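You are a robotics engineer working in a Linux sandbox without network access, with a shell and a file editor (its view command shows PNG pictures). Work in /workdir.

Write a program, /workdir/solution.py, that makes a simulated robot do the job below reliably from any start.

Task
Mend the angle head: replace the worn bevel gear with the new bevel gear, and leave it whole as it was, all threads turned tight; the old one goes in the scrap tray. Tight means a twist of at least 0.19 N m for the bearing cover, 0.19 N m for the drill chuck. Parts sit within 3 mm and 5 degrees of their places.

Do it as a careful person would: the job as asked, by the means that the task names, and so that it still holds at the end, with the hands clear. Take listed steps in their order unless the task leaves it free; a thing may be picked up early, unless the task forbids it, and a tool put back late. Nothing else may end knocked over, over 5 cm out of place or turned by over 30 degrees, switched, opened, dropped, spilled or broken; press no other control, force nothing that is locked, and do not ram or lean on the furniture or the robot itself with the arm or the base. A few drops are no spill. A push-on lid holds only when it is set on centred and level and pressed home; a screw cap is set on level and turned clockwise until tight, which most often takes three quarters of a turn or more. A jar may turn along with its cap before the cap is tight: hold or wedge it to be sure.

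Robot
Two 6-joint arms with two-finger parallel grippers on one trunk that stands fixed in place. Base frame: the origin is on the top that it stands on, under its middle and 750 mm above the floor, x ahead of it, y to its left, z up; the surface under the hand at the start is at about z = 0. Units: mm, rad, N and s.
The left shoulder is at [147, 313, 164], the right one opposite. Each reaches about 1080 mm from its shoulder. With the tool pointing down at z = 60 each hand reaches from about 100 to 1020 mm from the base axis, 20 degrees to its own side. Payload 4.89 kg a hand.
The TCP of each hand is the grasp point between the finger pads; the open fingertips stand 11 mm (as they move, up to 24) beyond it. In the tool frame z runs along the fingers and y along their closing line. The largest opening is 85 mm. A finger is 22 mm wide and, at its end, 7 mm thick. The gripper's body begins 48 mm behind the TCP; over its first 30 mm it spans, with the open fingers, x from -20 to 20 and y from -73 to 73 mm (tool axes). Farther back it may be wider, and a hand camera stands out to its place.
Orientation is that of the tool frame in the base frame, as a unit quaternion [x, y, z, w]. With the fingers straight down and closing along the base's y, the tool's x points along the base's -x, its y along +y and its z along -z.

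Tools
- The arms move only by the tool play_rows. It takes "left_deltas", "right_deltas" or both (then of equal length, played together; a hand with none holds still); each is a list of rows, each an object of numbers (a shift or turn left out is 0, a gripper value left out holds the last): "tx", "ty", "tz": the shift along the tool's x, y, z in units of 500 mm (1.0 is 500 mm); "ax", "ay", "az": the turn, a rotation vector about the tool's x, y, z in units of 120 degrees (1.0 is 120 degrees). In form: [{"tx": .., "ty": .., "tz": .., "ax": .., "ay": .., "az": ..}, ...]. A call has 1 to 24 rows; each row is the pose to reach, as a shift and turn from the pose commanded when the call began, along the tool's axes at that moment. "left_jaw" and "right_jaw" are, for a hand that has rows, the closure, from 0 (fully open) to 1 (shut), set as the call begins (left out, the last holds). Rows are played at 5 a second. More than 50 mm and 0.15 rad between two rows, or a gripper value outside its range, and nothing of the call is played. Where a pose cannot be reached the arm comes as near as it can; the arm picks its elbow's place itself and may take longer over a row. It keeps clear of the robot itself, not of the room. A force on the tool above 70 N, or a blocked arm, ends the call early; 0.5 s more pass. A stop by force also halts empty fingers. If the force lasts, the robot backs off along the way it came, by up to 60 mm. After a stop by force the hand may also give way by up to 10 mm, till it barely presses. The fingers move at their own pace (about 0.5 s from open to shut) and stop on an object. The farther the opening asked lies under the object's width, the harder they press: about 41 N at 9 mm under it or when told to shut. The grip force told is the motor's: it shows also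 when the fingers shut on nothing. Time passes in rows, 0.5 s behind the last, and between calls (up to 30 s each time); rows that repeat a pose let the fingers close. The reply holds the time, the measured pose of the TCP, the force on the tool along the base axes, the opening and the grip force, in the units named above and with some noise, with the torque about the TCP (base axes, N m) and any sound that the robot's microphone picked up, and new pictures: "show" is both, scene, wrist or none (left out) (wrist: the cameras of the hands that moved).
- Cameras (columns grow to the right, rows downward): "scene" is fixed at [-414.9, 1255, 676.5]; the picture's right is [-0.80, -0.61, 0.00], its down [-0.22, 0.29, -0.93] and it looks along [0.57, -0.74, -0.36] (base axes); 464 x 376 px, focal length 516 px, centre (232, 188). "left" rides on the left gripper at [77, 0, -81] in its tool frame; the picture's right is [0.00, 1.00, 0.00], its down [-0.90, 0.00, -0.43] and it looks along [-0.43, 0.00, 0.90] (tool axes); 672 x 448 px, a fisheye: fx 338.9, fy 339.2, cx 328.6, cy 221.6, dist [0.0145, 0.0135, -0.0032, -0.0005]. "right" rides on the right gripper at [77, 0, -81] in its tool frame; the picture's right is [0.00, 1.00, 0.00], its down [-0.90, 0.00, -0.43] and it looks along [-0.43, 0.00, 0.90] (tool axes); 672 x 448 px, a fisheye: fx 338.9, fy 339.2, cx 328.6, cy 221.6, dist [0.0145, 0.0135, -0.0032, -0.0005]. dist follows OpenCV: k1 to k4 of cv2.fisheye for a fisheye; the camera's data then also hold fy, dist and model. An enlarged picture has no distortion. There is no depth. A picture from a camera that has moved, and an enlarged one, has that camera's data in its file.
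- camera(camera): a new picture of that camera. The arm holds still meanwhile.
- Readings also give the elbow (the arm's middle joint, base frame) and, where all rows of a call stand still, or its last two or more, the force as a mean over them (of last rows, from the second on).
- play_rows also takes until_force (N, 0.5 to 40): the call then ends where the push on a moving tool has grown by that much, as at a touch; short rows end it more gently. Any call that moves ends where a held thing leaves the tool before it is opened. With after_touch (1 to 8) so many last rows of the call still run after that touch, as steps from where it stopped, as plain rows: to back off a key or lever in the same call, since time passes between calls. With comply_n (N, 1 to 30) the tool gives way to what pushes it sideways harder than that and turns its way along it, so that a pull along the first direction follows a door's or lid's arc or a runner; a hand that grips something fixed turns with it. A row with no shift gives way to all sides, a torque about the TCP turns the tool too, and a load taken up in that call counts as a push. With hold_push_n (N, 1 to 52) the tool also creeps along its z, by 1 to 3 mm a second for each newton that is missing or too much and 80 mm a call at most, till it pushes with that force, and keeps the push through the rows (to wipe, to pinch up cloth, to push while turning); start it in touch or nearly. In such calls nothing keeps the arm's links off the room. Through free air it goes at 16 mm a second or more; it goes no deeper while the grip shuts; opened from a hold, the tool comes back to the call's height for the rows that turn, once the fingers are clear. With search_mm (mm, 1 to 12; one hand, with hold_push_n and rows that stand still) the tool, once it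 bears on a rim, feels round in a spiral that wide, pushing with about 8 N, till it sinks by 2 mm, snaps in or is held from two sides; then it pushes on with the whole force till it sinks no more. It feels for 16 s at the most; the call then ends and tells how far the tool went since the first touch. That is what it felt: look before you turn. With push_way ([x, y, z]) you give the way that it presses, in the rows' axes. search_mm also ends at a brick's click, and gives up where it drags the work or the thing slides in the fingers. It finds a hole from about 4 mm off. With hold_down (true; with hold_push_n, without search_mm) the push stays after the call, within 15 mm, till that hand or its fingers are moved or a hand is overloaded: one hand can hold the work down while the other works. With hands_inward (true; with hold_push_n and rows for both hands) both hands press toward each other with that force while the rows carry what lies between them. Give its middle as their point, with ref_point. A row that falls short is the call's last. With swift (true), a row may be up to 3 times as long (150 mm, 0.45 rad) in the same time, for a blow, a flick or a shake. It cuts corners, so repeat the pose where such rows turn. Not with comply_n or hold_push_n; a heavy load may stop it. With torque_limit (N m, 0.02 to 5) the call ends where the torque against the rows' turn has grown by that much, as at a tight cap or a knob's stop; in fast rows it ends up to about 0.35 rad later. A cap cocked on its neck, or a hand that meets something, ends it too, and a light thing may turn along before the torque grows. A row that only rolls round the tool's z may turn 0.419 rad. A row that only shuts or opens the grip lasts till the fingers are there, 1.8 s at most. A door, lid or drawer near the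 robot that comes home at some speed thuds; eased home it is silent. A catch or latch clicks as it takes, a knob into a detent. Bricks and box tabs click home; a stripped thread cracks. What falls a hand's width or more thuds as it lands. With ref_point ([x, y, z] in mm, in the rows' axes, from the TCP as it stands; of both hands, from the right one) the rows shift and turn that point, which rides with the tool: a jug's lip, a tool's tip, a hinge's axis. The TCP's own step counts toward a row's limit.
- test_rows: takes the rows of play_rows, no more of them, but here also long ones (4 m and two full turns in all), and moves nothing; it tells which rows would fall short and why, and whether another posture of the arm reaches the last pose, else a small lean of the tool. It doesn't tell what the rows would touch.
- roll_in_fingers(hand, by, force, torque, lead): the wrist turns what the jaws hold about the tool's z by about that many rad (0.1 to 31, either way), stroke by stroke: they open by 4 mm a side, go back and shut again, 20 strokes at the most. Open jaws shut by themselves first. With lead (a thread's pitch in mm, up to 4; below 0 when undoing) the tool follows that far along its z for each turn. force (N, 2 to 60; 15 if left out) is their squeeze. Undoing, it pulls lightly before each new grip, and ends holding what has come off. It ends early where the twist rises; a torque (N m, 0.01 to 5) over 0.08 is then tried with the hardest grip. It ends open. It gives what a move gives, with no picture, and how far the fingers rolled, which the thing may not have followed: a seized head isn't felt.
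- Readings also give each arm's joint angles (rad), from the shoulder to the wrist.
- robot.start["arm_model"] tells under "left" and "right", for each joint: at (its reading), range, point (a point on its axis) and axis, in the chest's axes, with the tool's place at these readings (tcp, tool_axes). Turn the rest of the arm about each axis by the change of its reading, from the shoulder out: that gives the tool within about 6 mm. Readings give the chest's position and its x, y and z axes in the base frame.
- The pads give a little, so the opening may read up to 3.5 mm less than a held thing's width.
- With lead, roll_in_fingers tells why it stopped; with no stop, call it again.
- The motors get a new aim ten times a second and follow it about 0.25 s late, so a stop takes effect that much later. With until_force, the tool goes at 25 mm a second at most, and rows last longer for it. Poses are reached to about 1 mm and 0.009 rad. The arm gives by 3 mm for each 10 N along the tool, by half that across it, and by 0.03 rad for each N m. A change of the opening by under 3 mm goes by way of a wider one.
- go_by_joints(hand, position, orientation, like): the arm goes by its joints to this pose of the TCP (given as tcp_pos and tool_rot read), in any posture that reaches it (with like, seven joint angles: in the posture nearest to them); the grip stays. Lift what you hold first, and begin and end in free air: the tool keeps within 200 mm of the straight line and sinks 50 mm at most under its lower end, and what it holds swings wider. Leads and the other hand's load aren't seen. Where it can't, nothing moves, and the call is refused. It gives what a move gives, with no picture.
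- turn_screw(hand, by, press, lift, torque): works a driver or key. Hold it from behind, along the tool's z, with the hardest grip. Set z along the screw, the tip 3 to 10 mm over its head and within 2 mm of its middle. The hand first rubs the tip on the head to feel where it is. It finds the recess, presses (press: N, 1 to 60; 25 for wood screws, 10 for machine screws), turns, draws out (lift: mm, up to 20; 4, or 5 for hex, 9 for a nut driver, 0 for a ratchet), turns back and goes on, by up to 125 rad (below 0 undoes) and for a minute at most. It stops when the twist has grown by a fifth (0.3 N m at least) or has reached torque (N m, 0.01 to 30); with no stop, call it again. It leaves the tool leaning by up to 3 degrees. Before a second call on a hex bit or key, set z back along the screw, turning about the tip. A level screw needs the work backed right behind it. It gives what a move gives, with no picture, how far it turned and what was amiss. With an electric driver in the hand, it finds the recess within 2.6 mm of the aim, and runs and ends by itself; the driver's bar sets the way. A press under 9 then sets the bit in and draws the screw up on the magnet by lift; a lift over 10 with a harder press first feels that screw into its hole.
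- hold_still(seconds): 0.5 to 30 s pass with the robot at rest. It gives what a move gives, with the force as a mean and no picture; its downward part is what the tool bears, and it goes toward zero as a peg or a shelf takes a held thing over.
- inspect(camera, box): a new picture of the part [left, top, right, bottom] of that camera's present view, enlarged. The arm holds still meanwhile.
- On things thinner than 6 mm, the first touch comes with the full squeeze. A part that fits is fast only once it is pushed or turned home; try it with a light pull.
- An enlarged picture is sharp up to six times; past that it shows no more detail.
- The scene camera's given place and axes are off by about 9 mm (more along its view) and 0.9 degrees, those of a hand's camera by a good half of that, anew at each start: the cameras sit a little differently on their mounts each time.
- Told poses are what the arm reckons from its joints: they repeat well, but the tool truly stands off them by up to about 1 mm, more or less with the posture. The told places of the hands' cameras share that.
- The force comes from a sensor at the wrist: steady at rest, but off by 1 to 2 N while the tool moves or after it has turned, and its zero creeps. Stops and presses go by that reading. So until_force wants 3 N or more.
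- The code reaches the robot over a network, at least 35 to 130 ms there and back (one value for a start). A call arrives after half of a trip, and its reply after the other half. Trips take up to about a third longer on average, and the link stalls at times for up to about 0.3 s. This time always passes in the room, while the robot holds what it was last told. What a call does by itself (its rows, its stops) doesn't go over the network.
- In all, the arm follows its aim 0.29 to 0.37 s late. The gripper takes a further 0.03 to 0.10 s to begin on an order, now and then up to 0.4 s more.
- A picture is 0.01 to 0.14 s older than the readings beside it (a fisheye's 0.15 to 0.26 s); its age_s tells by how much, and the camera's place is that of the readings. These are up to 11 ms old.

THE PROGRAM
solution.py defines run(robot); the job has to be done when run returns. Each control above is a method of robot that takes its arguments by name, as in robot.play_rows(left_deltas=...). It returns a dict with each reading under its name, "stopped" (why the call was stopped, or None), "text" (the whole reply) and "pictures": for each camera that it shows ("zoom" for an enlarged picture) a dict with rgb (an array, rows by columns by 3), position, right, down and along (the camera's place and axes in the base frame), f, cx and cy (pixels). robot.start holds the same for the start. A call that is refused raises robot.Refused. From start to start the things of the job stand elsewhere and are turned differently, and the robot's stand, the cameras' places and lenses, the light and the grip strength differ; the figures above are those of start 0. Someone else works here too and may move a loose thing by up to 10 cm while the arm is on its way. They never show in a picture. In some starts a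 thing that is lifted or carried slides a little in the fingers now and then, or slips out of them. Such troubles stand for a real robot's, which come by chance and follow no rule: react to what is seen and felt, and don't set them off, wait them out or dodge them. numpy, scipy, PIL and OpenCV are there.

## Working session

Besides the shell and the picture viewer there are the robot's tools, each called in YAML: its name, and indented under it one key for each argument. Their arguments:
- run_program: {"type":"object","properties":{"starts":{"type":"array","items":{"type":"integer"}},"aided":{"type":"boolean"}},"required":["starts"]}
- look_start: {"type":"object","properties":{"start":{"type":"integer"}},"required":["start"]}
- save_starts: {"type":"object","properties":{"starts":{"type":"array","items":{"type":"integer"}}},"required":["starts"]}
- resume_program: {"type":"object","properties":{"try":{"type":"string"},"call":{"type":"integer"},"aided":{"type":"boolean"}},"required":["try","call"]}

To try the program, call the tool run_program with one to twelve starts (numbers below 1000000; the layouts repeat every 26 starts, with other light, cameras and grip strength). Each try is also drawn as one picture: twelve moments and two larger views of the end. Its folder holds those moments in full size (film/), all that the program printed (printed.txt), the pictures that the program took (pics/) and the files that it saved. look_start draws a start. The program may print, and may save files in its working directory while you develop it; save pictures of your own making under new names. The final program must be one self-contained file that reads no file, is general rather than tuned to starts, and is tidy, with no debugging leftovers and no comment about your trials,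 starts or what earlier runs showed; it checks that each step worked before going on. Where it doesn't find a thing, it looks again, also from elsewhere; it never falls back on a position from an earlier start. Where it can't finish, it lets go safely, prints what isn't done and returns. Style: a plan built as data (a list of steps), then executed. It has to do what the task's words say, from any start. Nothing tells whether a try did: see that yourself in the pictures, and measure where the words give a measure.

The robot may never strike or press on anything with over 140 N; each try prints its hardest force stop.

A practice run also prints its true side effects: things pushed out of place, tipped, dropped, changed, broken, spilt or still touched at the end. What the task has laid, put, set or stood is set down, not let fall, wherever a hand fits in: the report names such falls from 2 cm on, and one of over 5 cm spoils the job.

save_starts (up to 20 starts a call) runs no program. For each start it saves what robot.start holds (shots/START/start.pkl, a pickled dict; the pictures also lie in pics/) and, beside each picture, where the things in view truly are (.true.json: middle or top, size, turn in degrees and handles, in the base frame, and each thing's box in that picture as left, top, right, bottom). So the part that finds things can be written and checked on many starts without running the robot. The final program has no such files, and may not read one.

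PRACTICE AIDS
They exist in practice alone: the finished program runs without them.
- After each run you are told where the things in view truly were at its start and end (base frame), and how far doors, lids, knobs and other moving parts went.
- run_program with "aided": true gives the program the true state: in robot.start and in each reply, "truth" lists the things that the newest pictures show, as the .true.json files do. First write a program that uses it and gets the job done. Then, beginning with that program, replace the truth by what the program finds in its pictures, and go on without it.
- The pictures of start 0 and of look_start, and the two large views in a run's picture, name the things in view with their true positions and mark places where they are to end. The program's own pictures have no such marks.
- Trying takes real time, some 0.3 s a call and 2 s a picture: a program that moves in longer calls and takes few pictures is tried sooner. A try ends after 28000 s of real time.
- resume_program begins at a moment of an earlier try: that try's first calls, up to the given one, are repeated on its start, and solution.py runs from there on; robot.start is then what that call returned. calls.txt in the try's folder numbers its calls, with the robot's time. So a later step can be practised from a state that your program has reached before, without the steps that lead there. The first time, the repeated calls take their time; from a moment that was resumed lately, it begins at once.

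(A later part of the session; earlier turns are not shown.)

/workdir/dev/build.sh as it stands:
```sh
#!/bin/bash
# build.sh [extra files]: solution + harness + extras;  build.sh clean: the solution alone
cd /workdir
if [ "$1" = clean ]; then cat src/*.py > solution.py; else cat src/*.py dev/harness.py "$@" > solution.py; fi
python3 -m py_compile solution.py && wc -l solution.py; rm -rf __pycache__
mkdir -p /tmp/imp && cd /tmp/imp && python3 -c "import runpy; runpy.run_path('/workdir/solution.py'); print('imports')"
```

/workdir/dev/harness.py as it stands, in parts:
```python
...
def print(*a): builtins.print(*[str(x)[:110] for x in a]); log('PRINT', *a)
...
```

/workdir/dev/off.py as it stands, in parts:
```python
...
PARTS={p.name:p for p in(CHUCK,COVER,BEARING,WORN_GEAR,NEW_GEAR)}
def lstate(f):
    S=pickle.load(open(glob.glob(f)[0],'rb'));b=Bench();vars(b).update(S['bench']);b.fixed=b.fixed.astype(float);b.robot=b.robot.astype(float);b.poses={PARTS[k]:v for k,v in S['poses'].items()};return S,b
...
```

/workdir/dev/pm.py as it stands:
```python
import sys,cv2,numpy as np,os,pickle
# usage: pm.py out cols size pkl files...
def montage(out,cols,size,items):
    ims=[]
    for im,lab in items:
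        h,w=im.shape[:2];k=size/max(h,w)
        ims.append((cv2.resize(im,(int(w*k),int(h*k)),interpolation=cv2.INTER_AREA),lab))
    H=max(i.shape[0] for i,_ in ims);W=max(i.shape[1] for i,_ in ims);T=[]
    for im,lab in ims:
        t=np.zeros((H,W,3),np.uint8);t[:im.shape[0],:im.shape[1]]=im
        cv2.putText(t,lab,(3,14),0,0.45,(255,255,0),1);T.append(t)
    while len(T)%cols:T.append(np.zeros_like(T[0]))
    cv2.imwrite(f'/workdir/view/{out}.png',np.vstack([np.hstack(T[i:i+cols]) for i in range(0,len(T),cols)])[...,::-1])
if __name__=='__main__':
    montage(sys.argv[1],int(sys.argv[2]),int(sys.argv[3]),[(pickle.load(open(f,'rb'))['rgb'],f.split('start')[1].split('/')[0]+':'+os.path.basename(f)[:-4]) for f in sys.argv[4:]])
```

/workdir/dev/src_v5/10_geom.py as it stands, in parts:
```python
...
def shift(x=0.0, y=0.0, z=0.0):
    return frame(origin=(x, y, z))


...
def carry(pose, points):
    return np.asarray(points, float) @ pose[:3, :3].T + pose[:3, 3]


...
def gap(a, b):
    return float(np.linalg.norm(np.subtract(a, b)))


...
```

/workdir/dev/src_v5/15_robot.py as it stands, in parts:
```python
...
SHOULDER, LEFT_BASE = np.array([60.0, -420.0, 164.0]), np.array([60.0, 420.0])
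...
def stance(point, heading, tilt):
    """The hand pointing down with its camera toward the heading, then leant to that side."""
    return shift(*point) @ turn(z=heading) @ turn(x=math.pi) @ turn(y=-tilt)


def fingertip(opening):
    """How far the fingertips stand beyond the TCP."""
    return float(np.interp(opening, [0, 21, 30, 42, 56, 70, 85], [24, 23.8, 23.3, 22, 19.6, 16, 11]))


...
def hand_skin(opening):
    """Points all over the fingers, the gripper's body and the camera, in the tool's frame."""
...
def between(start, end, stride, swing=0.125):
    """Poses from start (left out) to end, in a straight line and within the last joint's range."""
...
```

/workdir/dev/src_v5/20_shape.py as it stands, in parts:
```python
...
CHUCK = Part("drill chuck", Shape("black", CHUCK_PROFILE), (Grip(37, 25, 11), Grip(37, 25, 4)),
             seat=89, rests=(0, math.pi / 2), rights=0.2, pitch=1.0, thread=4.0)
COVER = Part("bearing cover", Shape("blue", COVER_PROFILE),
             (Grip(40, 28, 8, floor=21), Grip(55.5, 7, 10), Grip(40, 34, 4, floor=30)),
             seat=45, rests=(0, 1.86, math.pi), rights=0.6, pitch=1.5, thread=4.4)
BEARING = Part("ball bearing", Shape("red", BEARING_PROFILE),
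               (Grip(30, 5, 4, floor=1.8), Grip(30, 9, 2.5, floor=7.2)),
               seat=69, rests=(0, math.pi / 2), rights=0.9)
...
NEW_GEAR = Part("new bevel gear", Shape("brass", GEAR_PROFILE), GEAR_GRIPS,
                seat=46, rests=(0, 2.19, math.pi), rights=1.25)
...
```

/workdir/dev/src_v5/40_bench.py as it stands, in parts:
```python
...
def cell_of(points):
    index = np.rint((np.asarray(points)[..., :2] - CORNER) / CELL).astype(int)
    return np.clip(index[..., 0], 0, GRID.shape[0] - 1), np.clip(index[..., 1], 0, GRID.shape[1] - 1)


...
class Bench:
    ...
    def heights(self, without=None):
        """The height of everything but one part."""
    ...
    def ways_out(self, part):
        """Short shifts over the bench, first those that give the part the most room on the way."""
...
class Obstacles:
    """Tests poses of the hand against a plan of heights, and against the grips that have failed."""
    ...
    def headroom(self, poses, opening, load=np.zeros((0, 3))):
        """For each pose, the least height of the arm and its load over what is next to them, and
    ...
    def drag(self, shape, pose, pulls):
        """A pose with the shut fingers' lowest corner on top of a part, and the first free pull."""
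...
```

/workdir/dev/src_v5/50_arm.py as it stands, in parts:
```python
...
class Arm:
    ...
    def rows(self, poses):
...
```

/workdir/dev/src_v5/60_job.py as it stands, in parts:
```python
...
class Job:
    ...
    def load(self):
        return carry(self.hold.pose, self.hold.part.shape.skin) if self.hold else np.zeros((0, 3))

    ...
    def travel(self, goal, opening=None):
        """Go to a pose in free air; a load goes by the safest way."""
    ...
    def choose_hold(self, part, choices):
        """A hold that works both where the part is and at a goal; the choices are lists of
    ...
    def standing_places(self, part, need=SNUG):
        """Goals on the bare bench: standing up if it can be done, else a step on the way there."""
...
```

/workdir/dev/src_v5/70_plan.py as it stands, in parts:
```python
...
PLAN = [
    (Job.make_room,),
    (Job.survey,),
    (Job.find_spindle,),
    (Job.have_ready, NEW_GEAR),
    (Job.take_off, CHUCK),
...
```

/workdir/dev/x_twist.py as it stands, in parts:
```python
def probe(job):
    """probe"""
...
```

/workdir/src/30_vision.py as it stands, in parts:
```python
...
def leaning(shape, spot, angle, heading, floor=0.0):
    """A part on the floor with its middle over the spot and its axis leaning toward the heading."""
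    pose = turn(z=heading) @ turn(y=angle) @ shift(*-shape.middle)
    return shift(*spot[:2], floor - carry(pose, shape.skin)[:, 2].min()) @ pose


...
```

```bash
cd /workdir; cat dev/mont.py | head -30; cat dev/off.py | head -60; cat dev/harness.py | head -120; cat dev/x_drag.py
```

```text
import sys,cv2,numpy as np,glob,os
# usage: mont.py out cols size files...
out,cols,size=sys.argv[1],int(sys.argv[2]),int(sys.argv[3])
ims=[]
for f in sys.argv[4:]:
    im=cv2.imread(f);h,w=im.shape[:2];k=size/max(h,w)
    im=cv2.resize(im,(int(w*k),int(h*k)),interpolation=cv2.INTER_AREA)
    ims.append((im,f))
H=max(i.shape[0] for i,_ in ims)
T=[]
for im,f in ims:
    t=np.zeros((H,size,3),np.uint8);t[:im.shape[0],:im.shape[1]]=im
    lab=os.path.basename(f)[:-4]
    if 'start' in f: lab=f.split('start')[1].split('/')[0]+':'+lab
    cv2.putText(t,lab,(3,14),0,0.45,(0,255,255),1);T.append(t)
while len(T)%cols:T.append(np.zeros_like(T[0]))
cv2.imwrite(f'/workdir/view/{out}.png',np.vstack([np.hstack(T[i:i+cols]) for i in range(0,len(T),cols)]))
import glob,pickle,sys,os,time
sys.path.insert(0,'/workdir/dev')
for f in sorted(glob.glob(os.environ.get('SRC','/workdir/src')+'/[1-8]*.py')):exec(compile(open(f).read(),f,'exec'))
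from pm import montage
np.set_printoptions(precision=2,suppress=True,linewidth=200)
def draw(v,shape,pose,im=None,col=(0,255,0)):
    im=v.lens['rgb'].copy() if im is None else im
    pts,_=shape.outline(carry(inverse(pose),v.pose[:3,3]))
    for u in v.project(carry(pose,pts)):cv2.circle(im,(int(round(u[0])),int(round(u[1]))),2,col,-1)
    c,_=cv2.findContours((v.clear<.5).astype(np.uint8),cv2.RETR_LIST,cv2.CHAIN_APPROX_SIMPLE);cv2.drawContours(im,c,-1,(255,0,255),1)
    return im
def lv(f,mount=None):
    d=pickle.load(open(f,'rb'));d['rgb']=np.ascontiguousarray(cv2.imdecode(d['rgb'],1)[...,::-1])
    v=View(d,d['mount'] if mount is None else mount,d['grey'])
    for box in finger_boxes(d['opening'])+[PALM]:v.hide(carry(d['tool'],list(itertools.product(*np.add(box,(-.7,.7))))))
    return v
PARTS={p.name:p for p in(CHUCK,COVER,BEARING,WORN_GEAR,NEW_GEAR)}
def lstate(f):
    S=pickle.load(open(glob.glob(f)[0],'rb'));b=Bench();vars(b).update(S['bench']);b.fixed=b.fixed.astype(float);b.robot=b.robot.astype(float);b.poses={PARTS[k]:v for k,v in S['poses'].items()};return S,b
def mapim(b,v=None):
    H=b.heights();im=cv2.applyColorMap(np.uint8(255*np.sqrt(np.clip(H/330,0,1))),cv2.COLORMAP_TURBO)[...,::-1].copy()
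    if v is not None:
        r=v.sample(v.lens['rgb'],layer(0));im=np.where((H>0)[...,None],im//3+r//3*2,r)
    return im
def why(ob,pose,opening,load=np.zeros((0,3))):
    P=Posture.of(pose[None]);sk=np.r_[hand_skin(round(opening)),load];pts=np.r_[carry(pose,sk),P.skin()[0]];c=cell_of(pts);o='poss %s st %.0f roll %.2f'%(P.possible[0],P.stretch[0],P.roll[0])
    for plan in(ob.tight,ob.loose):
        h=pts[:,2]-plan[c];i=h.argmin();o+=' | %.1f at %s %s'%(h[i],pts[i].round(),sk[i].round() if i<len(sk) else 'arm%d'%((i-len(sk))//18))
    return o


# ======== development harness (not part of the solution)
import builtins, pickle, time, traceback
np.set_printoptions(precision=1, suppress=True, linewidth=250)
_log = open('log.txt', 'a'); _calls = open('moves.txt', 'a'); _S = {'n': 0, 'c': 0, 'job': None, 'truth': {}}
def log(*a):
    t = _S['job'].arm.readings.get('t') if _S['job'] else 0
    for f in (_log, _calls): builtins.print('%s c%d' % (t, _S['c']), *a, file=f, flush=True)
def print(*a): builtins.print(*[str(x)[:110] for x in a]); log('PRINT', *a)
def _h(T): return '%s hd%.2f tl%.2f' % (T[:3, 3], math.atan2(T[1, 0], T[0, 0]), math.pi - lean(T))
def _p(part, T): return '%s ln%.0f hd%.0f' % (carry(T, part.shape.middle), math.degrees(lean(T)), math.degrees(math.atan2(T[1, 2], T[0, 2])))
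def _t(part):
    t = _S['truth'].get(part.name)
    return 'TRUE %s ln%s' % (t['centre'], t['tilt']) if t else ''
_call = Arm.call
def call(self, name, **k):
    r = _call(self, name, **k); _S['c'] += 1
    for t in r.get('truth') or []: _S['truth'][t['name']] = t
    L = self.readings
    ex = [l for l in r['text'].split('\n') if not l.startswith(('left_', 'right_', 'chest', 't:', 'right joints allow', 'stopped', 'stops so'))]
    if name == 'play_rows':
        builtins.print(L['t'], 'c%d' % _S['c'], len(k['right_deltas']), _h(self.pose), 'F', L['right_force'], 'T', L['right_ft_torque'], 'w', L['right_width'], L['right_grip_force'], (r['stopped'] or '')[:90], *ex, file=_calls, flush=True)
        if ex: log('NOTE', *ex)
    if name == 'test_rows' and 'fall short' in r['text']: log('TEST', r['text'][:200])
    return r
Arm.call = call
_view = Arm.view
def view(self, picture):
    v = _view(self, picture); _S['n'] += 1; v.n = _S['n']; _S['view'] = v
    d = dict(picture); d['rgb'] = cv2.imencode('.png', d['rgb'][..., ::-1])[1]
    d.update(tool=self.pose, opening=self.opening, mount=self.mount, grey=self.grey, truth=dict(_S['truth']))
    pickle.dump(d, open('v%03d.pkl' % v.n, 'wb')); return v
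Arm.view = view
def _draw(v, part, pose, tag):
    im = v.lens['rgb'].copy()
    if pose is not None:
        for u in v.project(carry(pose, part.shape.outline(carry(inverse(pose), v.pose[:3, 3]))[0])): cv2.circle(im, (int(round(u[0])), int(round(u[1]))), 2, (0, 255, 0), -1)
    cv2.imwrite('o%03d_%s.jpg' % (v.n, tag), im[..., ::-1])
def _wrap(owner, name, after):
    f = owner[name] if isinstance(owner, dict) else getattr(owner, name)
    @functools.wraps(f)
    def g(*a, **k):
        t = time.process_time(); r = f(*a, **k); _S['dt'] = time.process_time() - t; after(r, *a, **k); return r
    owner.__setitem__(name, g) if isinstance(owner, dict) else setattr(owner, name, g)
_wrap(globals(), 'best_fit', lambda r, *a, **k: _S.update(fit=r, how='fit'))
_wrap(globals(), 'fit_held', lambda r, *a, **k: _S.update(fit=r, how='held'))
_wrap(globals(), 'locate', lambda r, *a, **k: _S.update(fit=r, how='loc'))
def _m(r, job, part, guess, far=False, **k):
    log('measure v%d' % _S['n'], part.name, 'far' * far, _S['how'], '%.2f' % r[1], _p(part, r[0]), _t(part), '%.1fs' % _S['dt']); _draw(_S['view'], part, r[0], part.name[-4:])
_wrap(Job, 'measure', _m)
_bring = Job.see_in_hand
def bring(job):
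    h = job.hold; was = h.pose; n = _S['n']
    try: return _bring(job)
    finally:
        if _S['n'] > n:
            e = inverse(job.arm.pose @ was) @ _S['fit'][0]
            log('inhand v%d' % _S['n'], h.part.name, '%.2f' % _S['fit'][1], e[:3, 3], np.degrees(rotvec(e)), _p(h.part, _S['fit'][0]), _t(h.part)); _draw(_S['view'], h.part, _S['fit'][0], 'hand')
Job.see_in_hand = bring
_wrap(Job, 'choose_hold', lambda h, job, part, c: log('NOHOLD', part.name, '%.1fs' % _S['dt']) if h is None else log('hold', h.width, h.opening, _h(h.start), '->', _p(part, h.goal), _h(h.goal @ inverse(h.pose)), '%.1fs' % _S['dt']))
_wrap(globals(), 'calibrate', lambda r, v, c: log('calib', r[0][:3, 3], np.degrees(rotvec(r[0])), 'axis', r[1][:3, 3], 'guess', c[:2, 3], '%.2f' % r[2], _t(CHUCK)))
_wrap(Turning, 'stroke', lambda r, s, a, **k: builtins.print('    axis', s.bench.poses[s.part][:3, 3], file=_calls))
_wrap(Turning, 'undo', lambda r, s: log('undone', s.bench.axis, 'range %.2f %.2f rate %.2f' % (s.first, s.last, s.rate), _t(s.part)))
_wrap(Turning, 'do_up', lambda r, s: log('tight %.2f' % r, s.bench.axis, 'h %.1f' % s.bench.poses[s.part][2, 3], _t(s.part)))
_wrap(Obstacles, 'drag', lambda r, *a: log('drag', _h(r[0]), 'by', r[1][:2, 3]))
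_wrap(Job, 'clear_neighbour', lambda r, *a: r and log('cleared a neighbour'))
def _map(job, name):
    H = job.bench.heights(); cv2.imwrite(name, cv2.applyColorMap(np.uint8(255 * np.sqrt(np.clip(H / 330, 0, 1))), cv2.COLORMAP_TURBO))
_attempt = attempt
def attempt(job, step):
    _S['job'] = job; log('STEP', describe(step)); k = PLAN.index(step)
    b = job.bench
    pickle.dump(dict(call=_S['c'], aim=job.arm.aim, mount=job.arm.mount, grey=job.arm.grey, camera=job.arm.camera, lens=dict(job.arm.lens), bench={a: (x.astype(np.float16) if a in ('robot', 'fixed') else x) for a, x in vars(b).items() if a not in ('poses', 'on_thread')}, poses={p.name: x for p, x in b.poses.items()}), open('state%02d_c%d.pkl' % (k, _S['c']), 'wb'))
    try: r = _attempt(job, step)
    except Exception: log(traceback.format_exc()); raise
    if k == 3 or not r: _map(job, 'map%d.png' % k)
    return r

def print(*a): log('PRINT', *a)
def tumble(job, part):
    """drop and drag the {}"""
    if part in _S.setdefault('done', []): return
    _S['done'].append(part)
    rng = np.random.default_rng(int(job.arm.lens['rgb'].sum()) + _S['c']); b = job.bench
    if part.pitch and b.on_spindle(part):
        job.turning(part).undo(); b.poses[part] = shift(*b.axis, part.seat + part.thread); job.rise()
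    job.find(part); job.pick_up(part, lambda: job.standing_places(part))
    if rng.random() < .5: spot = b.axis + (rng.uniform(35, 50), -20 - part.shape.radius)
    else:
        c = GRID[(room(b.tray) > part.shape.radius + 4) & (room(b.tray) < part.shape.radius + 9)]; spot = c[rng.integers(len(c))]
    job.travel(job.above(shift(*(spot - job.arm.aim[:2, 3]), -job.arm.aim[2, 3]) @ job.arm.aim))
    job.let_go(); job.arm.jaws(job.arm.opening, rows=5); job.rise(); log('DROP', part.name, spot)
PLAN[4:] = [s for p in (NEW_GEAR, CHUCK, COVER, BEARING, WORN_GEAR) for s in ((tumble, p), (Job.take_off, p))] + PLAN[-1:]
ATTEMPTS = 6
```

```bash
cd /workdir; python3 - <<'E'
import cv2,numpy as np
names="227_zoom 234_zoom 237_right 238_right 239_zoom 262_right 285_right 286_zoom 287_zoom 290_zoom 301_right 302_zoom".split()
ims=[]
for n in names:
    im=cv2.imread(f"runs/039_start581/pics/{n}.png"); h,w=im.shape[:2]
    s=min(480/w,320/h); im=cv2.resize(im,(int(w*s),int(h*s)))
    c=np.zeros((320,480,3),np.uint8); c[:im.shape[0],:im.shape[1]]=im
    cv2.putText(c,n,(5,18),0,0.6,(0,255,255),2); ims.append(c)
cv2.imwrite("/tmp/m581.png",np.vstack([np.hstack(ims[i:i+3]) for i in range(0,12,3)]))
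E
```

```text
(no output)
```

View /tmp/m581.png

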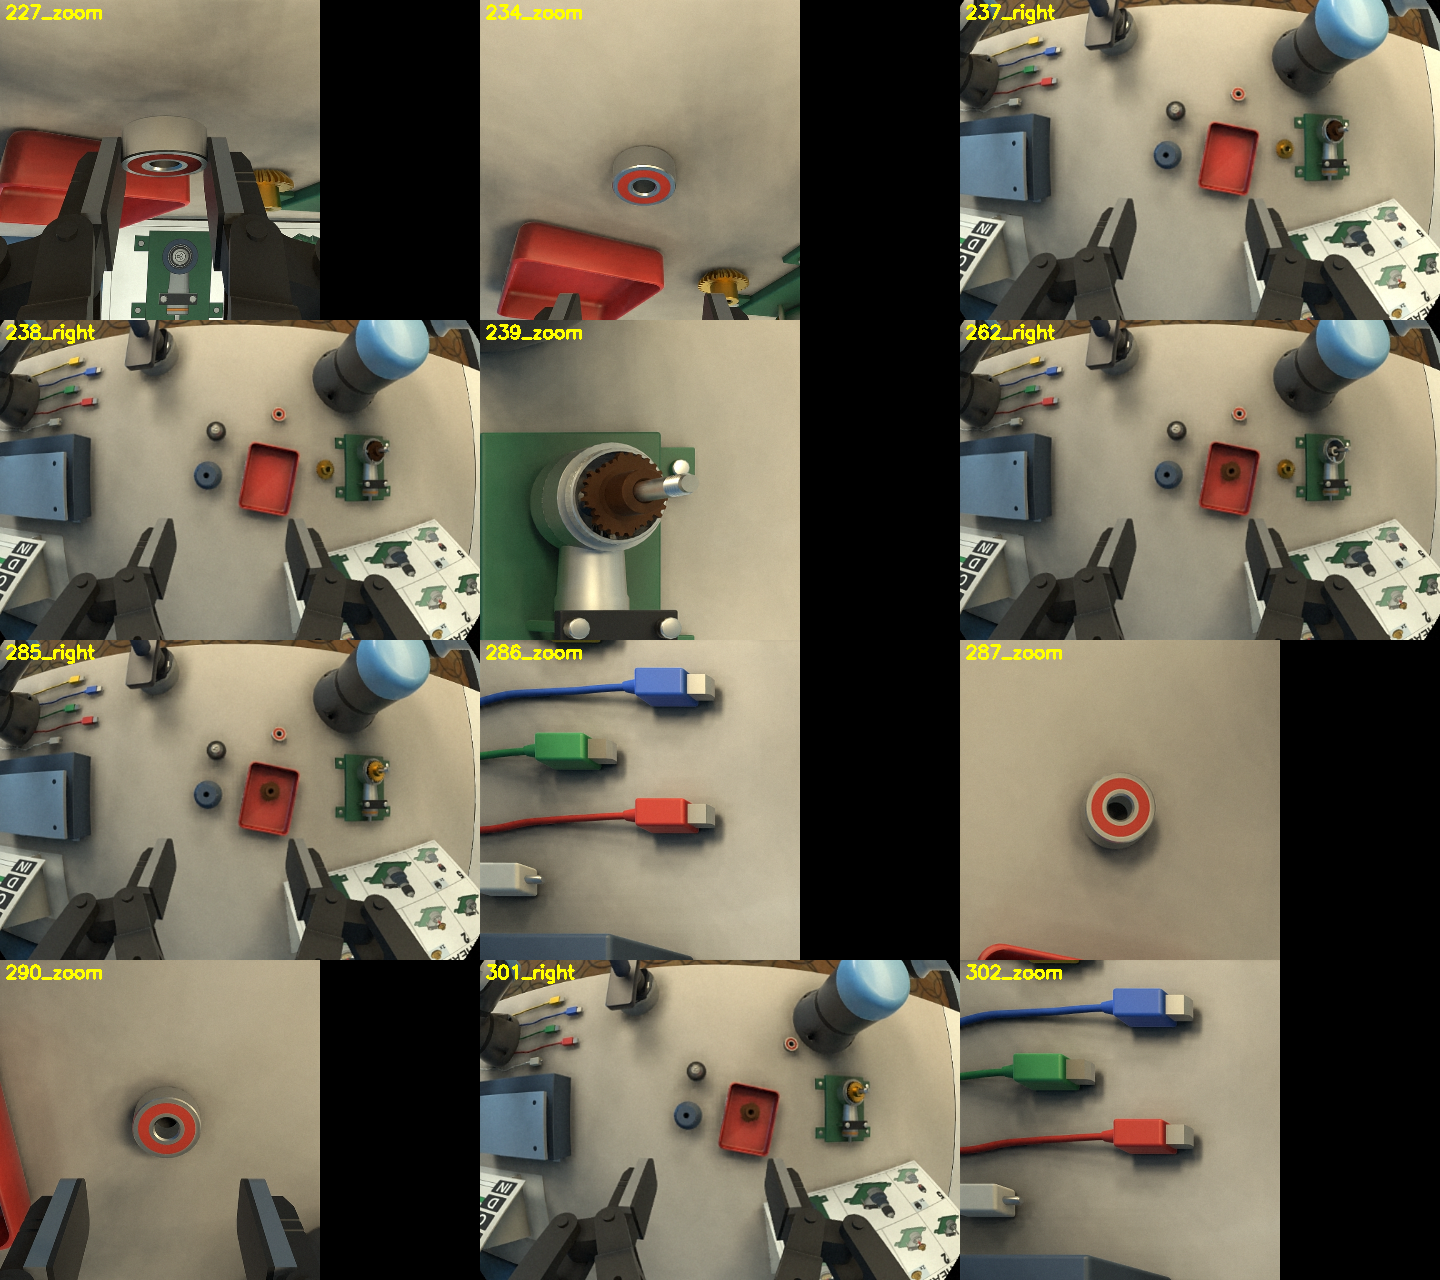

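```bash
cd /workdir; cat dev/x_probe.py; echo ------; cat dev/x_drop.py; echo -----; cat dev/ed.py; echo ----; ls runs/037_start555 | grep state; ls -d runs/*/ | wc -l; du -sh runs; grep -h "TEST" runs/03*/log.txt | cut -c1-260 | sed 's/^[0-9. c]*//' | sed 's/[0-9]\+/N/g' | sort | uniq -c | sort -rn | head
```

```text
import re
def probe(job):
    """probe"""
    arm = job.arm; rng = np.random.default_rng(0); R = []
    for w in (30, 59):
        job.travel(stance((300, 150, 150), -1.8, 0), w)
        for k in range(130):
            centre, a = (LEFT_BASE, rng.uniform(-1.5, -0.2)) if k < 100 else (np.zeros(2), rng.uniform(-.5, 1))
            u = np.array([math.cos(a), math.sin(a)]); z = rng.uniform(20, 140); hd = rng.uniform(-4.5, .9); tl = rng.choice([0, 0, rng.uniform(-.6, 1)])
            P = [stance((*(centre + r * u), z), hd, tl) for r in np.r_[270, np.linspace(225, 70, 20)]]
            if not Posture.of(np.array(P)).possible.all(): continue
            pre = between(arm.aim, P[0], 10); pre = [pre[len(pre) * i // 4] for i in (1, 2, 3)]
            t = job.arm.robot.test_rows(right_deltas=arm.rows(pre + P))['text']
            m = re.search(r'\(row (\d+): (.*?); short by ([\d.]+) mm and ([\d.]+)', t)
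            if m and int(m[1]) > 4: R.append((w, centre, u, P[int(m[1]) - 4], m[2], float(m[3]), float(m[4])))
    pickle.dump(R, open('probe.pkl', 'wb'))
PLAN[1:] = [(probe,)]
------

def print(*a): log('PRINT', *a); ('one' in a[0][:9]) and builtins.print(' '.join(a)[:70])
_D = {'rng': None, 'armed': False}
_att2 = attempt
def attempt(job, step):
    if _D['rng'] is None: _D['rng'] = np.random.default_rng(int(job.arm.lens['rgb'].sum()))
    _D['armed'] = _D['rng'].random() < 0.6
    return _att2(job, step)
_move = Arm.move
def move(self, *goals, stride=40, **o):
    h = _S['job'] and _S['job'].hold
    if h and stride == 30 and _D['armed'] and len(goals) > 4:
        _D['armed'] = False
        w = np.array([p[2, 3] for p in goals]); k = _D['rng'].choice(len(goals), p=w / w.sum())
        _move(self, *goals[:k + 1], stride=30)
        at = carry(self.pose @ h.pose, (0, 0, 0))
        try: self.play((list(goals[k + 1::2]) + [goals[-1]] * 3)[:2], h.width + 8); self.jaws(h.width - 12)
        finally: log('DROP', h.part.name, 'from', at, 'axis', _S['job'].bench.axis)
        raise Setback('dropped by the test')
    return _move(self, *goals, stride=stride, **o)
Arm.move = move
-----
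def sub(f,a,b):
    f='/workdir/src/'+[x for x in __import__('os').listdir('/workdir/src') if x.startswith(str(f))][0] if isinstance(f,int) else f
    s=open(f).read();assert s.count(a)==1,(f,s.count(a),a[:70]);open(f,'w').write(s.replace(a,b))
def block(f,a,z,b):
    """replace from a up to (not including) z"""
    f='/workdir/src/'+[x for x in __import__('os').listdir('/workdir/src') if x.startswith(str(f))][0] if isinstance(f,int) else f
    s=open(f).read();assert s.count(a)==1,(f,s.count(a),a[:70]);i=s.index(a);j=s.index(z,i+len(a)) if z else len(s);open(f,'w').write(s[:i]+b+s[j:])
----
state00_c0.pkl
state01_c5.pkl
state02_c11.pkl
state03_c26.pkl
state04_c30.pkl
state05_c99.pkl
state06_c180.pkl
state07_c205.pkl
state07_c416.pkl
state08_c229.pkl
state09_c251.pkl
state10_c277.pkl
state11_c299.pkl
state12_c347.pkl
state13_c370.pkl
state15_c423.pkl
210
16G	runs
```

```bash
cd /workdir; ls runs/*/probe.pkl; df -h /workdir | tail -1; python3 - <<'E'
exec(open('/workdir/dev/off.py').read())
R=pickle.load(open(glob.glob('/workdir/runs/*/probe.pkl')[-1],'rb'))
print(len(R))
for w,c,u,P,why_,s,a in R:
    if c[1]<1: continue
    Q=shift(*(u*s))@P
    pts=carry(Q,hand_skin(w)); r=np.linalg.norm(pts[:,:2]-c,axis=1)
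    low=pts[:,2]<98
    if Q[2,3]<70: print(w,'z %.0f tcp r %.0f'%(Q[2,3],gap(Q[:2,3],c)),'lowest r %.0f'%(r[low].min() if low.any() else -1),'at',hand_skin(w)[low][r[low].argmin()].round(),'high r %.0f'%r[~low].min(),'u in tool',(Q[:2,:3].T@u).round(2),why_[:60],s,a)
E
```

```text
runs/026_start342/probe.pkl
/dev/vda        252G   18G   65G  22% /
220
30 z 52 tcp r 165 lowest r 131 at [ 19. -46. -43.] high r 71 u in tool [-0.89  0.45  0.  ] the arm would meet the other arm 5.0 0.0
30 z 41 tcp r 133 lowest r 84 at [-20. -63. -56.] high r 78 u in tool [0.76 0.65 0.  ] the arm would meet the other arm 6.0 0.0
30 z 47 tcp r 138 lowest r 85 at [-20.  63. -48.] high r 83 u in tool [ 0.7  -0.71 -0.  ] the arm would meet the robot's body 3.0 0.0
30 z 49 tcp r 159 lowest r 81 at [-38. -40. -75.] high r 63 u in tool [0.66 0.65 0.37] the arm would meet the other arm 7.0 0.0
30 z 38 tcp r 134 lowest r 96 at [-19.  46. -19.] high r 109 u in tool [ 0.42 -0.84 -0.33] the arm would meet the robot's body 7.0 0.0
30 z 69 tcp r 143 lowest r 94 at [ 19.  46. -27.] high r 78 u in tool [-0.41 -0.91 -0.  ] the arm would meet the other arm 8.0 0.0
30 z 56 tcp r 166 lowest r 132 at [-20.  18. -48.] high r 73 u in tool [ 0.95 -0.13  0.27] the arm would meet the other arm 6.0 0.0
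30 z 33 tcp r 118 lowest r 93 at [-11.  15.  23.] high r 151 u in tool [ 0.63 -0.08 -0.77] the arm would meet the robot's body 7.0 0.0
30 z 47 tcp r 159 lowest r 133 at [ 19. -46. -19.] high r 69 u in tool [-0.93  0.33 -0.13] the arm would meet the other arm 7.0 0.0
30 z 21 tcp r 152 lowest r 89 at [ 20.  63. -73.] high r 89 u in tool [-0.51 -0.86 -0.  ] the arm would meet the robot's body 9.0 0.0
30 z 53 tcp r 130 lowest r 105 at [-11.  15.  23.] high r 156 u in tool [ 0.61 -0.05 -0.79] the arm would meet the robot's body 3.0 0.0
30 z 27 tcp r 151 lowest r 87 at [ 20.  63. -65.] high r 87 u in tool [-0.48 -0.88 -0.  ] the arm would meet the robot's body 8.0 0.0
30 z 58 tcp r 177 lowest r 156 at [ 19. -32. -35.] high r 77 u in tool [-0.99  0.16  0.  ] the arm would meet the other arm 9.0 0.0
30 z 50 tcp r 177 lowest r 153 at [ 20. -36. -48.] high r 76 u in tool [-0.98  0.21  0.  ] the arm would meet the other arm 9.0 0.0
30 z 67 tcp r 146 lowest r 99 at [ 11. -46. -27.] high r 82 u in tool [-0.12  0.99  0.04] the arm would meet the other arm 3.0 0.0
30 z 43 tcp r 149 lowest r 90 at [-20.  63. -48.] high r 90 u in tool [ 0.61 -0.79 -0.  ] the arm would meet the robot's body 6.0 0.0
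30 z 42 tcp r 148 lowest r 89 at [-20. -63. -48.] high r 89 u in tool [0.61 0.79 0.  ] the arm would meet the robot's body 5.0 0.0
30 z 34 tcp r 159 lowest r 95 at [-12.  63. -56.] high r 95 u in tool [ 0.06 -1.   -0.  ] the arm would meet the robot's body 7.0 0.0
30 z 31 tcp r 161 lowest r 97 at [ 12.  63. -65.] high r 97 u in tool [-0.06 -1.   -0.  ] the arm would meet the robot's body 9.0 0.0
30 z 59 tcp r 176 lowest r 154 at [ 19.  32. -35.] high r 75 u in tool [-0.98 -0.18 -0.  ] the arm would meet the other arm 8.0 0.0
30 z 40 tcp r 148 lowest r 83 at [ 20. -63. -56.] high r 83 u in tool [-0.17  0.99  0.  ] the arm would meet the robot's body 5.0 0.0
30 z 67 tcp r 145 lowest r 99 at [  4. -46. -27.] high r 82 u in tool [-0.04  1.    0.  ] the arm would meet the other arm 10.0 0.0
30 z 30 tcp r 156 lowest r 92 at [ 12.  63. -65.] high r 92 u in tool [-0.1  -0.99  0.  ] the arm would meet the robot's body 4.0 0.0
30 z 31 tcp r 145 lowest r 82 at [ 20. -63. -65.] high r 82 u in tool [-0.5   0.87  0.  ] the arm would meet the robot's body 10.0 0.0
30 z 52 tcp r 170 lowest r 132 at [-19. -32. -52.] high r 67 u in tool [0.93 0.2  0.31] the arm would meet the other arm 10.0 0.0
30 z 47 tcp r 136 lowest r 106 at [-20. -54. -48.] high r 89 u in tool [0.93 0.37 0.  ] the arm would meet the other arm 9.0 0.0
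59 z 21 tcp r 125 lowest r 92 at [-11. -38.  19.] high r 111 u in tool [ 0.76  0.52 -0.4 ] the arm would meet the robot's body 6.0 0.0
59 z 42 tcp r 147 lowest r 96 at [-20.  63. -48.] high r 93 u in tool [ 0.74 -0.67 -0.  ] the arm would meet the robot's body 4.0 0.0
59 z 37 tcp r 138 lowest r 101 at [-11. -38.  19.] high r 115 u in tool [ 0.66  0.68 -0.33] the arm would meet the robot's body 3.0 0.0
59 z 36 tcp r 112 lowest r 96 at [-11. -30.  19.] high r 123 u in tool [ 0.83  0.03 -0.56] the arm would meet the robot's body 9.0 0.0
59 z 63 tcp r 141 lowest r 81 at [-19. -60. -31.] high r 78 u in tool [0.5  0.87 0.  ] the arm would meet the other arm 6.0 0.0
59 z 34 tcp r 218 lowest r 89 at [  98.   23. -120.] high r 72 u in tool [-0.68 -0.47  0.56] the arm would meet the robot's body 9.0 0.0
59 z 65 tcp r 131 lowest r 86 at [-19.  60. -23.] high r 86 u in tool [ 0.73 -0.68 -0.11] the arm would meet the robot's body 4.0 0.0
59 z 49 tcp r 165 lowest r 99 at [ 20.  63. -48.] high r 99 u in tool [-0.33 -0.94 -0.  ] the arm would meet the robot's body 5.0 0.0
59 z 49 tcp r 131 lowest r 101 at [-19. -60. -23.] high r 93 u in tool [ 0.87  0.47 -0.14] the arm would meet the robot's body 4.0 0.0
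59 z 30 tcp r 135 lowest r 94 at [-11. -38.  19.] high r 133 u in tool [ 0.5   0.71 -0.49] the arm would meet the robot's body 8.0 0.0
59 z 38 tcp r 142 lowest r 68 at [ 98.  23. -72.] high r 68 u in tool [-0.76 -0.64  0.1 ] the arm would meet the other arm 7.0 0.0
59 z 68 tcp r 155 lowest r 89 at [-19.  60. -31.] high r 83 u in tool [ 0.31 -0.95  0.09] the arm would meet the other arm 3.0 0.0
59 z 24 tcp r 152 lowest r 88 at [ 20. -63. -73.] high r 88 u in tool [-0.48  0.88  0.  ] the arm would meet the robot's body 9.0 0.0
59 z 59 tcp r 130 lowest r 101 at [-11. -38.  19.] high r 135 u in tool [ 0.68  0.35 -0.64] the arm would meet the robot's body 3.0 0.0
59 z 31 tcp r 137 lowest r 96 at [-11. -38.  19.] high r 121 u in tool [ 0.52  0.76 -0.39] the arm would meet the robot's body 10.0 0.0
59 z 45 tcp r 134 lowest r 99 at [-20.  63. -48.] high r 84 u in tool [ 0.89 -0.46 -0.  ] the arm would meet the other arm 7.0 0.0
59 z 62 tcp r 176 lowest r 160 at [ 19. -32. -31.] high r 78 u in tool [-1.  0.  0.] the arm would meet the other arm 8.0 0.0
59 z 56 tcp r 152 lowest r 90 at [ 19. -60. -40.] high r 88 u in tool [-0.14  0.99  0.  ] the arm would meet the robot's body 9.0 0.0
59 z 43 tcp r 134 lowest r 114 at [-20.   9. -48.] high r 96 u in tool [ 1.   -0.09 -0.  ] the arm would meet the other arm 7.0 0.0
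59 z 59 tcp r 135 lowest r 105 at [-19.  54. -31.] high r 87 u in tool [ 0.92 -0.4  -0.  ] the arm would meet the other arm 8.0 0.0
59 z 69 tcp r 148 lowest r 85 at [-19. -60. -23.] high r 82 u in tool [0.31 0.95 0.  ] the arm would meet the robot's body 5.0 0.0
59 z 45 tcp r 128 lowest r 114 at [11. 30. 19.] high r 66 u in tool [-0.92 -0.01 -0.39] the arm would meet the other arm 9.0 0.0
59 z 68 tcp r 135 lowest r 112 at [-19. -32. -23.] high r 93 u in tool [0.97 0.25 0.  ] the arm would meet the other arm 8.0 0.0
59 z 42 tcp r 157 lowest r 91 at [-20. -63. -48.] high r 91 u in tool [0.43 0.91 0.  ] the arm would meet the robot's body 5.0 0.0
59 z 43 tcp r 135 lowest r 104 at [-20. -54. -48.] high r 87 u in tool [0.92 0.4  0.  ] the arm would meet the other arm 8.0 0.0
59 z 65 tcp r 116 lowest r 96 at [-11. -30.  19.] high r 115 u in tool [ 0.85  0.16 -0.5 ] the arm would meet the robot's body 5.0 0.0
59 z 64 tcp r 135 lowest r 106 at [-19. -54. -31.] high r 88 u in tool [0.92 0.38 0.  ] the arm would meet the other arm 8.0 0.0
59 z 23 tcp r 163 lowest r 97 at [ 20.  63. -73.] high r 97 u in tool [-0.36 -0.93 -0.  ] the arm would meet the robot's body 3.0 0.0
59 z 31 tcp r 146 lowest r 99 at [ 20.  63. -65.] high r 69 u in tool [-0.79 -0.61 -0.  ] the arm would meet the other arm 3.0 0.0
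59 z 67 tcp r 135 lowest r 110 at [-19. -40. -31.] high r 91 u in tool [0.95 0.3  0.  ] the arm would meet the other arm 8.0 0.0
59 z 55 tcp r 135 lowest r 102 at [-19. -60. -40.] high r 85 u in tool [0.89 0.45 0.  ] the arm would meet the other arm 8.0 0.0
59 z 35 tcp r 136 lowest r 109 at [-20.  45. -56.] high r 91 u in tool [ 0.95 -0.32 -0.  ] the arm would meet the other arm 9.0 0.0
59 z 35 tcp r 136 lowest r 111 at [-20.  36. -56.] high r 93 u in tool [ 0.96 -0.26 -0.  ] the arm would meet the other arm 9.0 0.0
59 z 29 tcp r 121 lowest r 94 at [-11. -38.  19.] high r 132 u in tool [ 0.74  0.33 -0.59] the arm would meet the robot's body 10.0 0.0
59 z 61 tcp r 139 lowest r 87 at [-19.  60. -23.] high r 84 u in tool [ 0.69 -0.73 -0.  ] the arm would meet the robot's body 4.0 0.0
59 z 29 tcp r 159 lowest r 94 at [ 20.  63. -65.] high r 94 u in tool [-0.46 -0.89 -0.  ] the arm would meet the robot's body 7.0 0.0
59 z 22 tcp r 161 lowest r 99 at [-20. -63. -73.] high r 99 u in tool [0.56 0.83 0.  ] the arm would meet the robot's body 9.0 0.0
59 z 52 tcp r 169 lowest r 134 at [ 19.  60. -40.] high r 73 u in tool [-0.91 -0.42 -0.  ] the arm would meet the other arm 9.0 0.0
59 z 29 tcp r 164 lowest r 99 at [ 20. -63. -65.] high r 99 u in tool [-0.14  0.99  0.  ] the arm would meet the robot's body 4.0 0.0
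59 z 34 tcp r 136 lowest r 108 at [-20.  45. -56.] high r 90 u in tool [ 0.94 -0.35 -0.  ] the arm would meet the other arm 9.0 0.0
```

```bash
cd /workdir; nproc; cat > dev/cover.py <<'E'
exec(open('/workdir/dev/off.py').read())
import multiprocessing as mp
cv2.setNumThreads(1)
def mkjob(f):
    S,b=lstate(f); j=Job.__new__(Job); j.bench=b; j.failed=[]; j.hold=None; b.poses={}; return j
def one(a):
    f,name,spot,ang,hd=a; part=PARTS[name]; j=mkjob(f); b=j.bench
    b.tray=np.zeros_like(b.tray)
    pose=b.poses[part]=leaning(part.shape,spot,ang,hd)
    pts=carry(pose,part.shape.skin)
    if np.linalg.norm(pts[:,:2]-LEFT_BASE,axis=1).min()<74 or b.plate[cell_of(pts)].any(): return ' '
    h=j.choose_hold(part,j.standing_places(part))
    if h: return 'G' if h.opening-h.width in (18,9) else 'p'
    try: Obstacles(b.heights(part)).drag(part.shape,pose,b.ways_out(part)); return 'd'
    except Setback: return '#'
if __name__=='__main__':
    f=sys.argv[1]; rs=range(88,128,4); angs=(-1.9,-1.5,-1.0,-0.5,0.0,0.5)
    print(lstate(f)[1].axis, list(rs))
    with mp.Pool(os.cpu_count()) as P:
        for part in (BEARING,NEW_GEAR,COVER,CHUCK):
            A=[(f,part.name,LEFT_BASE+r*np.array([math.cos(a),math.sin(a)]),0,0) for a in angs for r in rs]
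            R=''.join(P.map(one,A)); print('%-15s'%part.name,' | '.join(R[i:i+len(rs)] for i in range(0,len(R),len(rs))),flush=True)
E
export OMP_NUM_THREADS=1 OPENBLAS_NUM_THREADS=1; time python3 dev/cover.py 'runs/037_start555/state09*'
```

```text
2
[222.38 459.81] [88, 92, 96, 100, 104, 108, 112, 116, 120, 124]
ball bearing     #####pGGG |  ####dpGGG |  ####GGGGG |  ####dGGGG |  ####      |  ######## 
new bevel gear    ####dGGG |   ###ddGGG |   ###dGGGG |   ###dGGGG |   ##       |   #####   
bearing cover       #pGGGG |     #pGGGG |     #GGGGG |     #GGGGG |            |     #     
drill chuck       ##ppGGGG |   ##ppGGGG |   #ppGGGGG |   #ppGGGGG |   #p       |   ###ppp  
real	1m16.448s
user	2m14.236s
sys	0m9.895s
```

```bash
cd /workdir; cat > dev/x_probe2.py <<'E'

import re
def probe(job):
    """probe"""
    arm = job.arm
    for w in (0, 38, 50):
        job.travel(stance((300, 150, 150), -1.8, 0), w)
        for a in (-1.0, -1.6):
            out = []
            for tl in (0, .1, .15, .2, .3, .45, .6, .9):
                u = np.array([math.cos(a), math.sin(a)])
                def at(r): return stance((*(LEFT_BASE + r * u), 3 + 11 * math.sin(tl) + 9 * (w == 0)), a, tl) @ shift(z=-fingertip(w))
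                rs = np.r_[270, np.arange(132, 92, -2)]
                P = [at(r) for r in rs]
                pre = between(arm.aim, P[0], 10); pre = [pre[len(pre) * i // 4] for i in (1, 2, 3)]
                t = job.arm.robot.test_rows(right_deltas=arm.rows(pre + P))['text']
                m = re.search(r'\(row (\d+): (.*?); short by ([\d.]+) mm and ([\d.]+)', t)
                ok = Obstacles(job.bench.heights()).headroom(np.array(P), w)[0] > 1
                out.append('t%.2f: %s/%d %s' % (tl, rs[int(m[1]) - 5] if m else '-', rs[ok].min(), m[2][-4:] if m else ''))
            builtins.print(w, a, ' | '.join(out))
PLAN[1:] = [(probe,)]
E
dev/build.sh dev/x_probe2.py
```

```text
1850 solution.py
imports
```

run_program:
  starts: [581]
  aided: true

```text
start 581: the program crashed; ended at 13 s after 22 calls; force stops 0; side effects: none; picture: runs/040_start581/film.png
truly, at the start (base frame, mm): new bevel gear middle [259.0, 362.0, 12.0], turned 55.0 degrees; bearing cover middle [222.0, 460.0, 66.0], turned -90.0 degrees; drill chuck middle [222.0, 460.0, 116.0], turned -90.0 degrees; head scrap top [278.0, 240.0, 4.0], turned -11.0 degrees; leaflet middle [514.0, 499.0, 133.0], turned -80.0 degrees; scrap tray middle [278.0, 240.0, 14.0], turned -11.0 degrees
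truly, at the end (base frame, mm): new bevel gear middle [259.0, 362.0, 12.0], turned 55.0 degrees; bearing cover middle [222.0, 460.0, 66.0], turned -90.0 degrees; drill chuck middle [222.0, 460.0, 116.0], turned -90.0 degrees; head scrap top [278.0, 240.0, 4.0], turned -11.0 degrees; scrap tray middle [278.0, 240.0, 14.0], turned -11.0 degrees; leaflet middle [514.0, 499.0, 133.0], turned -80.0 degrees
0 -1.0 t0.00: 130/126  arm | t0.10: 116/114  arm | t0.15: 110/112  arm | t0.20: 108/110  arm | t0.30: 108/110 body | t0.45: 106/108 body | t0.60: 104/108 body | t0.90: 102/106 body
Traceback (most recent call last):
  File "solution.py", line 1747, in run
    if not attempt(job, step):
           ~~~~~~~^^^^^^^^^^^
  File "solution.py", line 1826, in attempt
    try: r = _attempt(job, step)
             ~~~~~~~~^^^^^^^^^^^
  File "solution.py", line 1733, in attempt
    action(job, *parts)
    ~~~~~~^^^^^^^^^^^^^
  File "solution.py", line 1848, in probe
    out.append('t%.2f: %s/%d %s' % (tl, rs[int(m[1]) - 5] if m else '-', rs[ok].min(), m[2][-4:] if m else ''))
                                                                         ~~~~~~~~~~^^
ValueError: zero-size array to reduction operation minimum which has no identity
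```

```bash
cd /workdir; sed -i 's/rs\[ok\].min()/rs[ok].min(initial=999)/; s/for a in (-1.0, -1.6)/for a in (-0.5, -1.0, -1.6)/' dev/x_probe2.py; dev/build.sh dev/x_probe2.py
```

```text
1850 solution.py
imports
```

run_program:
  starts: [581]
  aided: true

```text
start 581: the program ran to its end; ended at 23 s after 83 calls; force stops 0; side effects: none; picture: runs/041_start581/film.png
truly, at the start (base frame, mm): new bevel gear middle [259.0, 362.0, 12.0], turned 55.0 degrees; bearing cover middle [222.0, 460.0, 66.0], turned -90.0 degrees; drill chuck middle [222.0, 460.0, 116.0], turned -90.0 degrees; head scrap top [278.0, 240.0, 4.0], turned -11.0 degrees; leaflet middle [514.0, 499.0, 133.0], turned -80.0 degrees; scrap tray middle [278.0, 240.0, 14.0], turned -11.0 degrees
truly, at the end (base frame, mm): new bevel gear middle [259.0, 362.0, 12.0], turned 55.0 degrees; bearing cover middle [222.0, 460.0, 66.0], turned -90.0 degrees; drill chuck middle [222.0, 460.0, 116.0], turned -90.0 degrees; head scrap top [278.0, 240.0, 4.0], turned -11.0 degrees; scrap tray middle [278.0, 240.0, 14.0], turned -11.0 degrees; leaflet middle [514.0, 499.0, 133.0], turned -80.0 degrees
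0 -0.5 t0.00: 128/128  arm | t0.10: 116/114  arm | t0.15: 110/112  arm | t0.20: 104/110  arm | t0.30: 98/110 body | t0.45: 96/110 body | t0.60: 96/108 body | t0.90: -/106 
0 -1.0 t0.00: 130/126  arm | t0.10: 116/114  arm | t0.15: 110/112  arm | t0.20: 108/110  arm | t0.30: 108/110 body | t0.45: 106/108 body | t0.60: 104/108 body | t0.90: 104/106 body
0 -1.6 t0.00: 132/130  arm | t0.10: 118/114  arm | t0.15: 112/112  arm | t0.20: 270/110 body | t0.30: 270/110 body | t0.45: 270/108 body | t0.60: 270/999 body | t0.90: 94/999 body
38 -0.5 t0.00: 128/270  arm | t0.10: 114/112  arm | t0.15: 108/110  arm | t0.20: 102/110  arm | t0.30: 100/108 body | t0.45: 96/108 body | t0.60: -/108  | t0.90: -/999 
38 -1.0 t0.00: 130/270  arm | t0.10: 116/112  arm | t0.15: 110/108  arm | t0.20: 104/108  arm | t0.30: 102/108 body | t0.45: 98/108 body | t0.60: 96/106 body | t0.90: -/999 
38 -1.6 t0.00: 132/130  arm | t0.10: 118/112  arm | t0.15: 270/110 body | t0.20: 270/108 body | t0.30: 270/108 body | t0.45: 270/999 body | t0.60: 94/999 body | t0.90: 94/999 body
50 -0.5 t0.00: 128/270  arm | t0.10: 114/112  arm | t0.15: 108/110  arm | t0.20: 102/106  arm | t0.30: 100/106 body | t0.45: 96/104 body | t0.60: -/104  | t0.90: -/999 
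50 -1.0 t0.00: 130/270  arm | t0.10: 116/112  arm | t0.15: 110/108  arm | t0.20: 104/108  arm | t0.30: 100/108 body | t0.45: 96/108 body | t0.60: -/106  | t0.90: -/999 
50 -1.6 t0.00: 132/999  arm | t0.10: 118/112  arm | t0.15: 270/108 body | t0.20: 270/108 body | t0.30: 270/106 body | t0.45: 270/106 body | t0.60: 94/999 body | t0.90: 94/999 body
Done: the new gear is in, the head is closed tight and the worn gear is in the tray.
```

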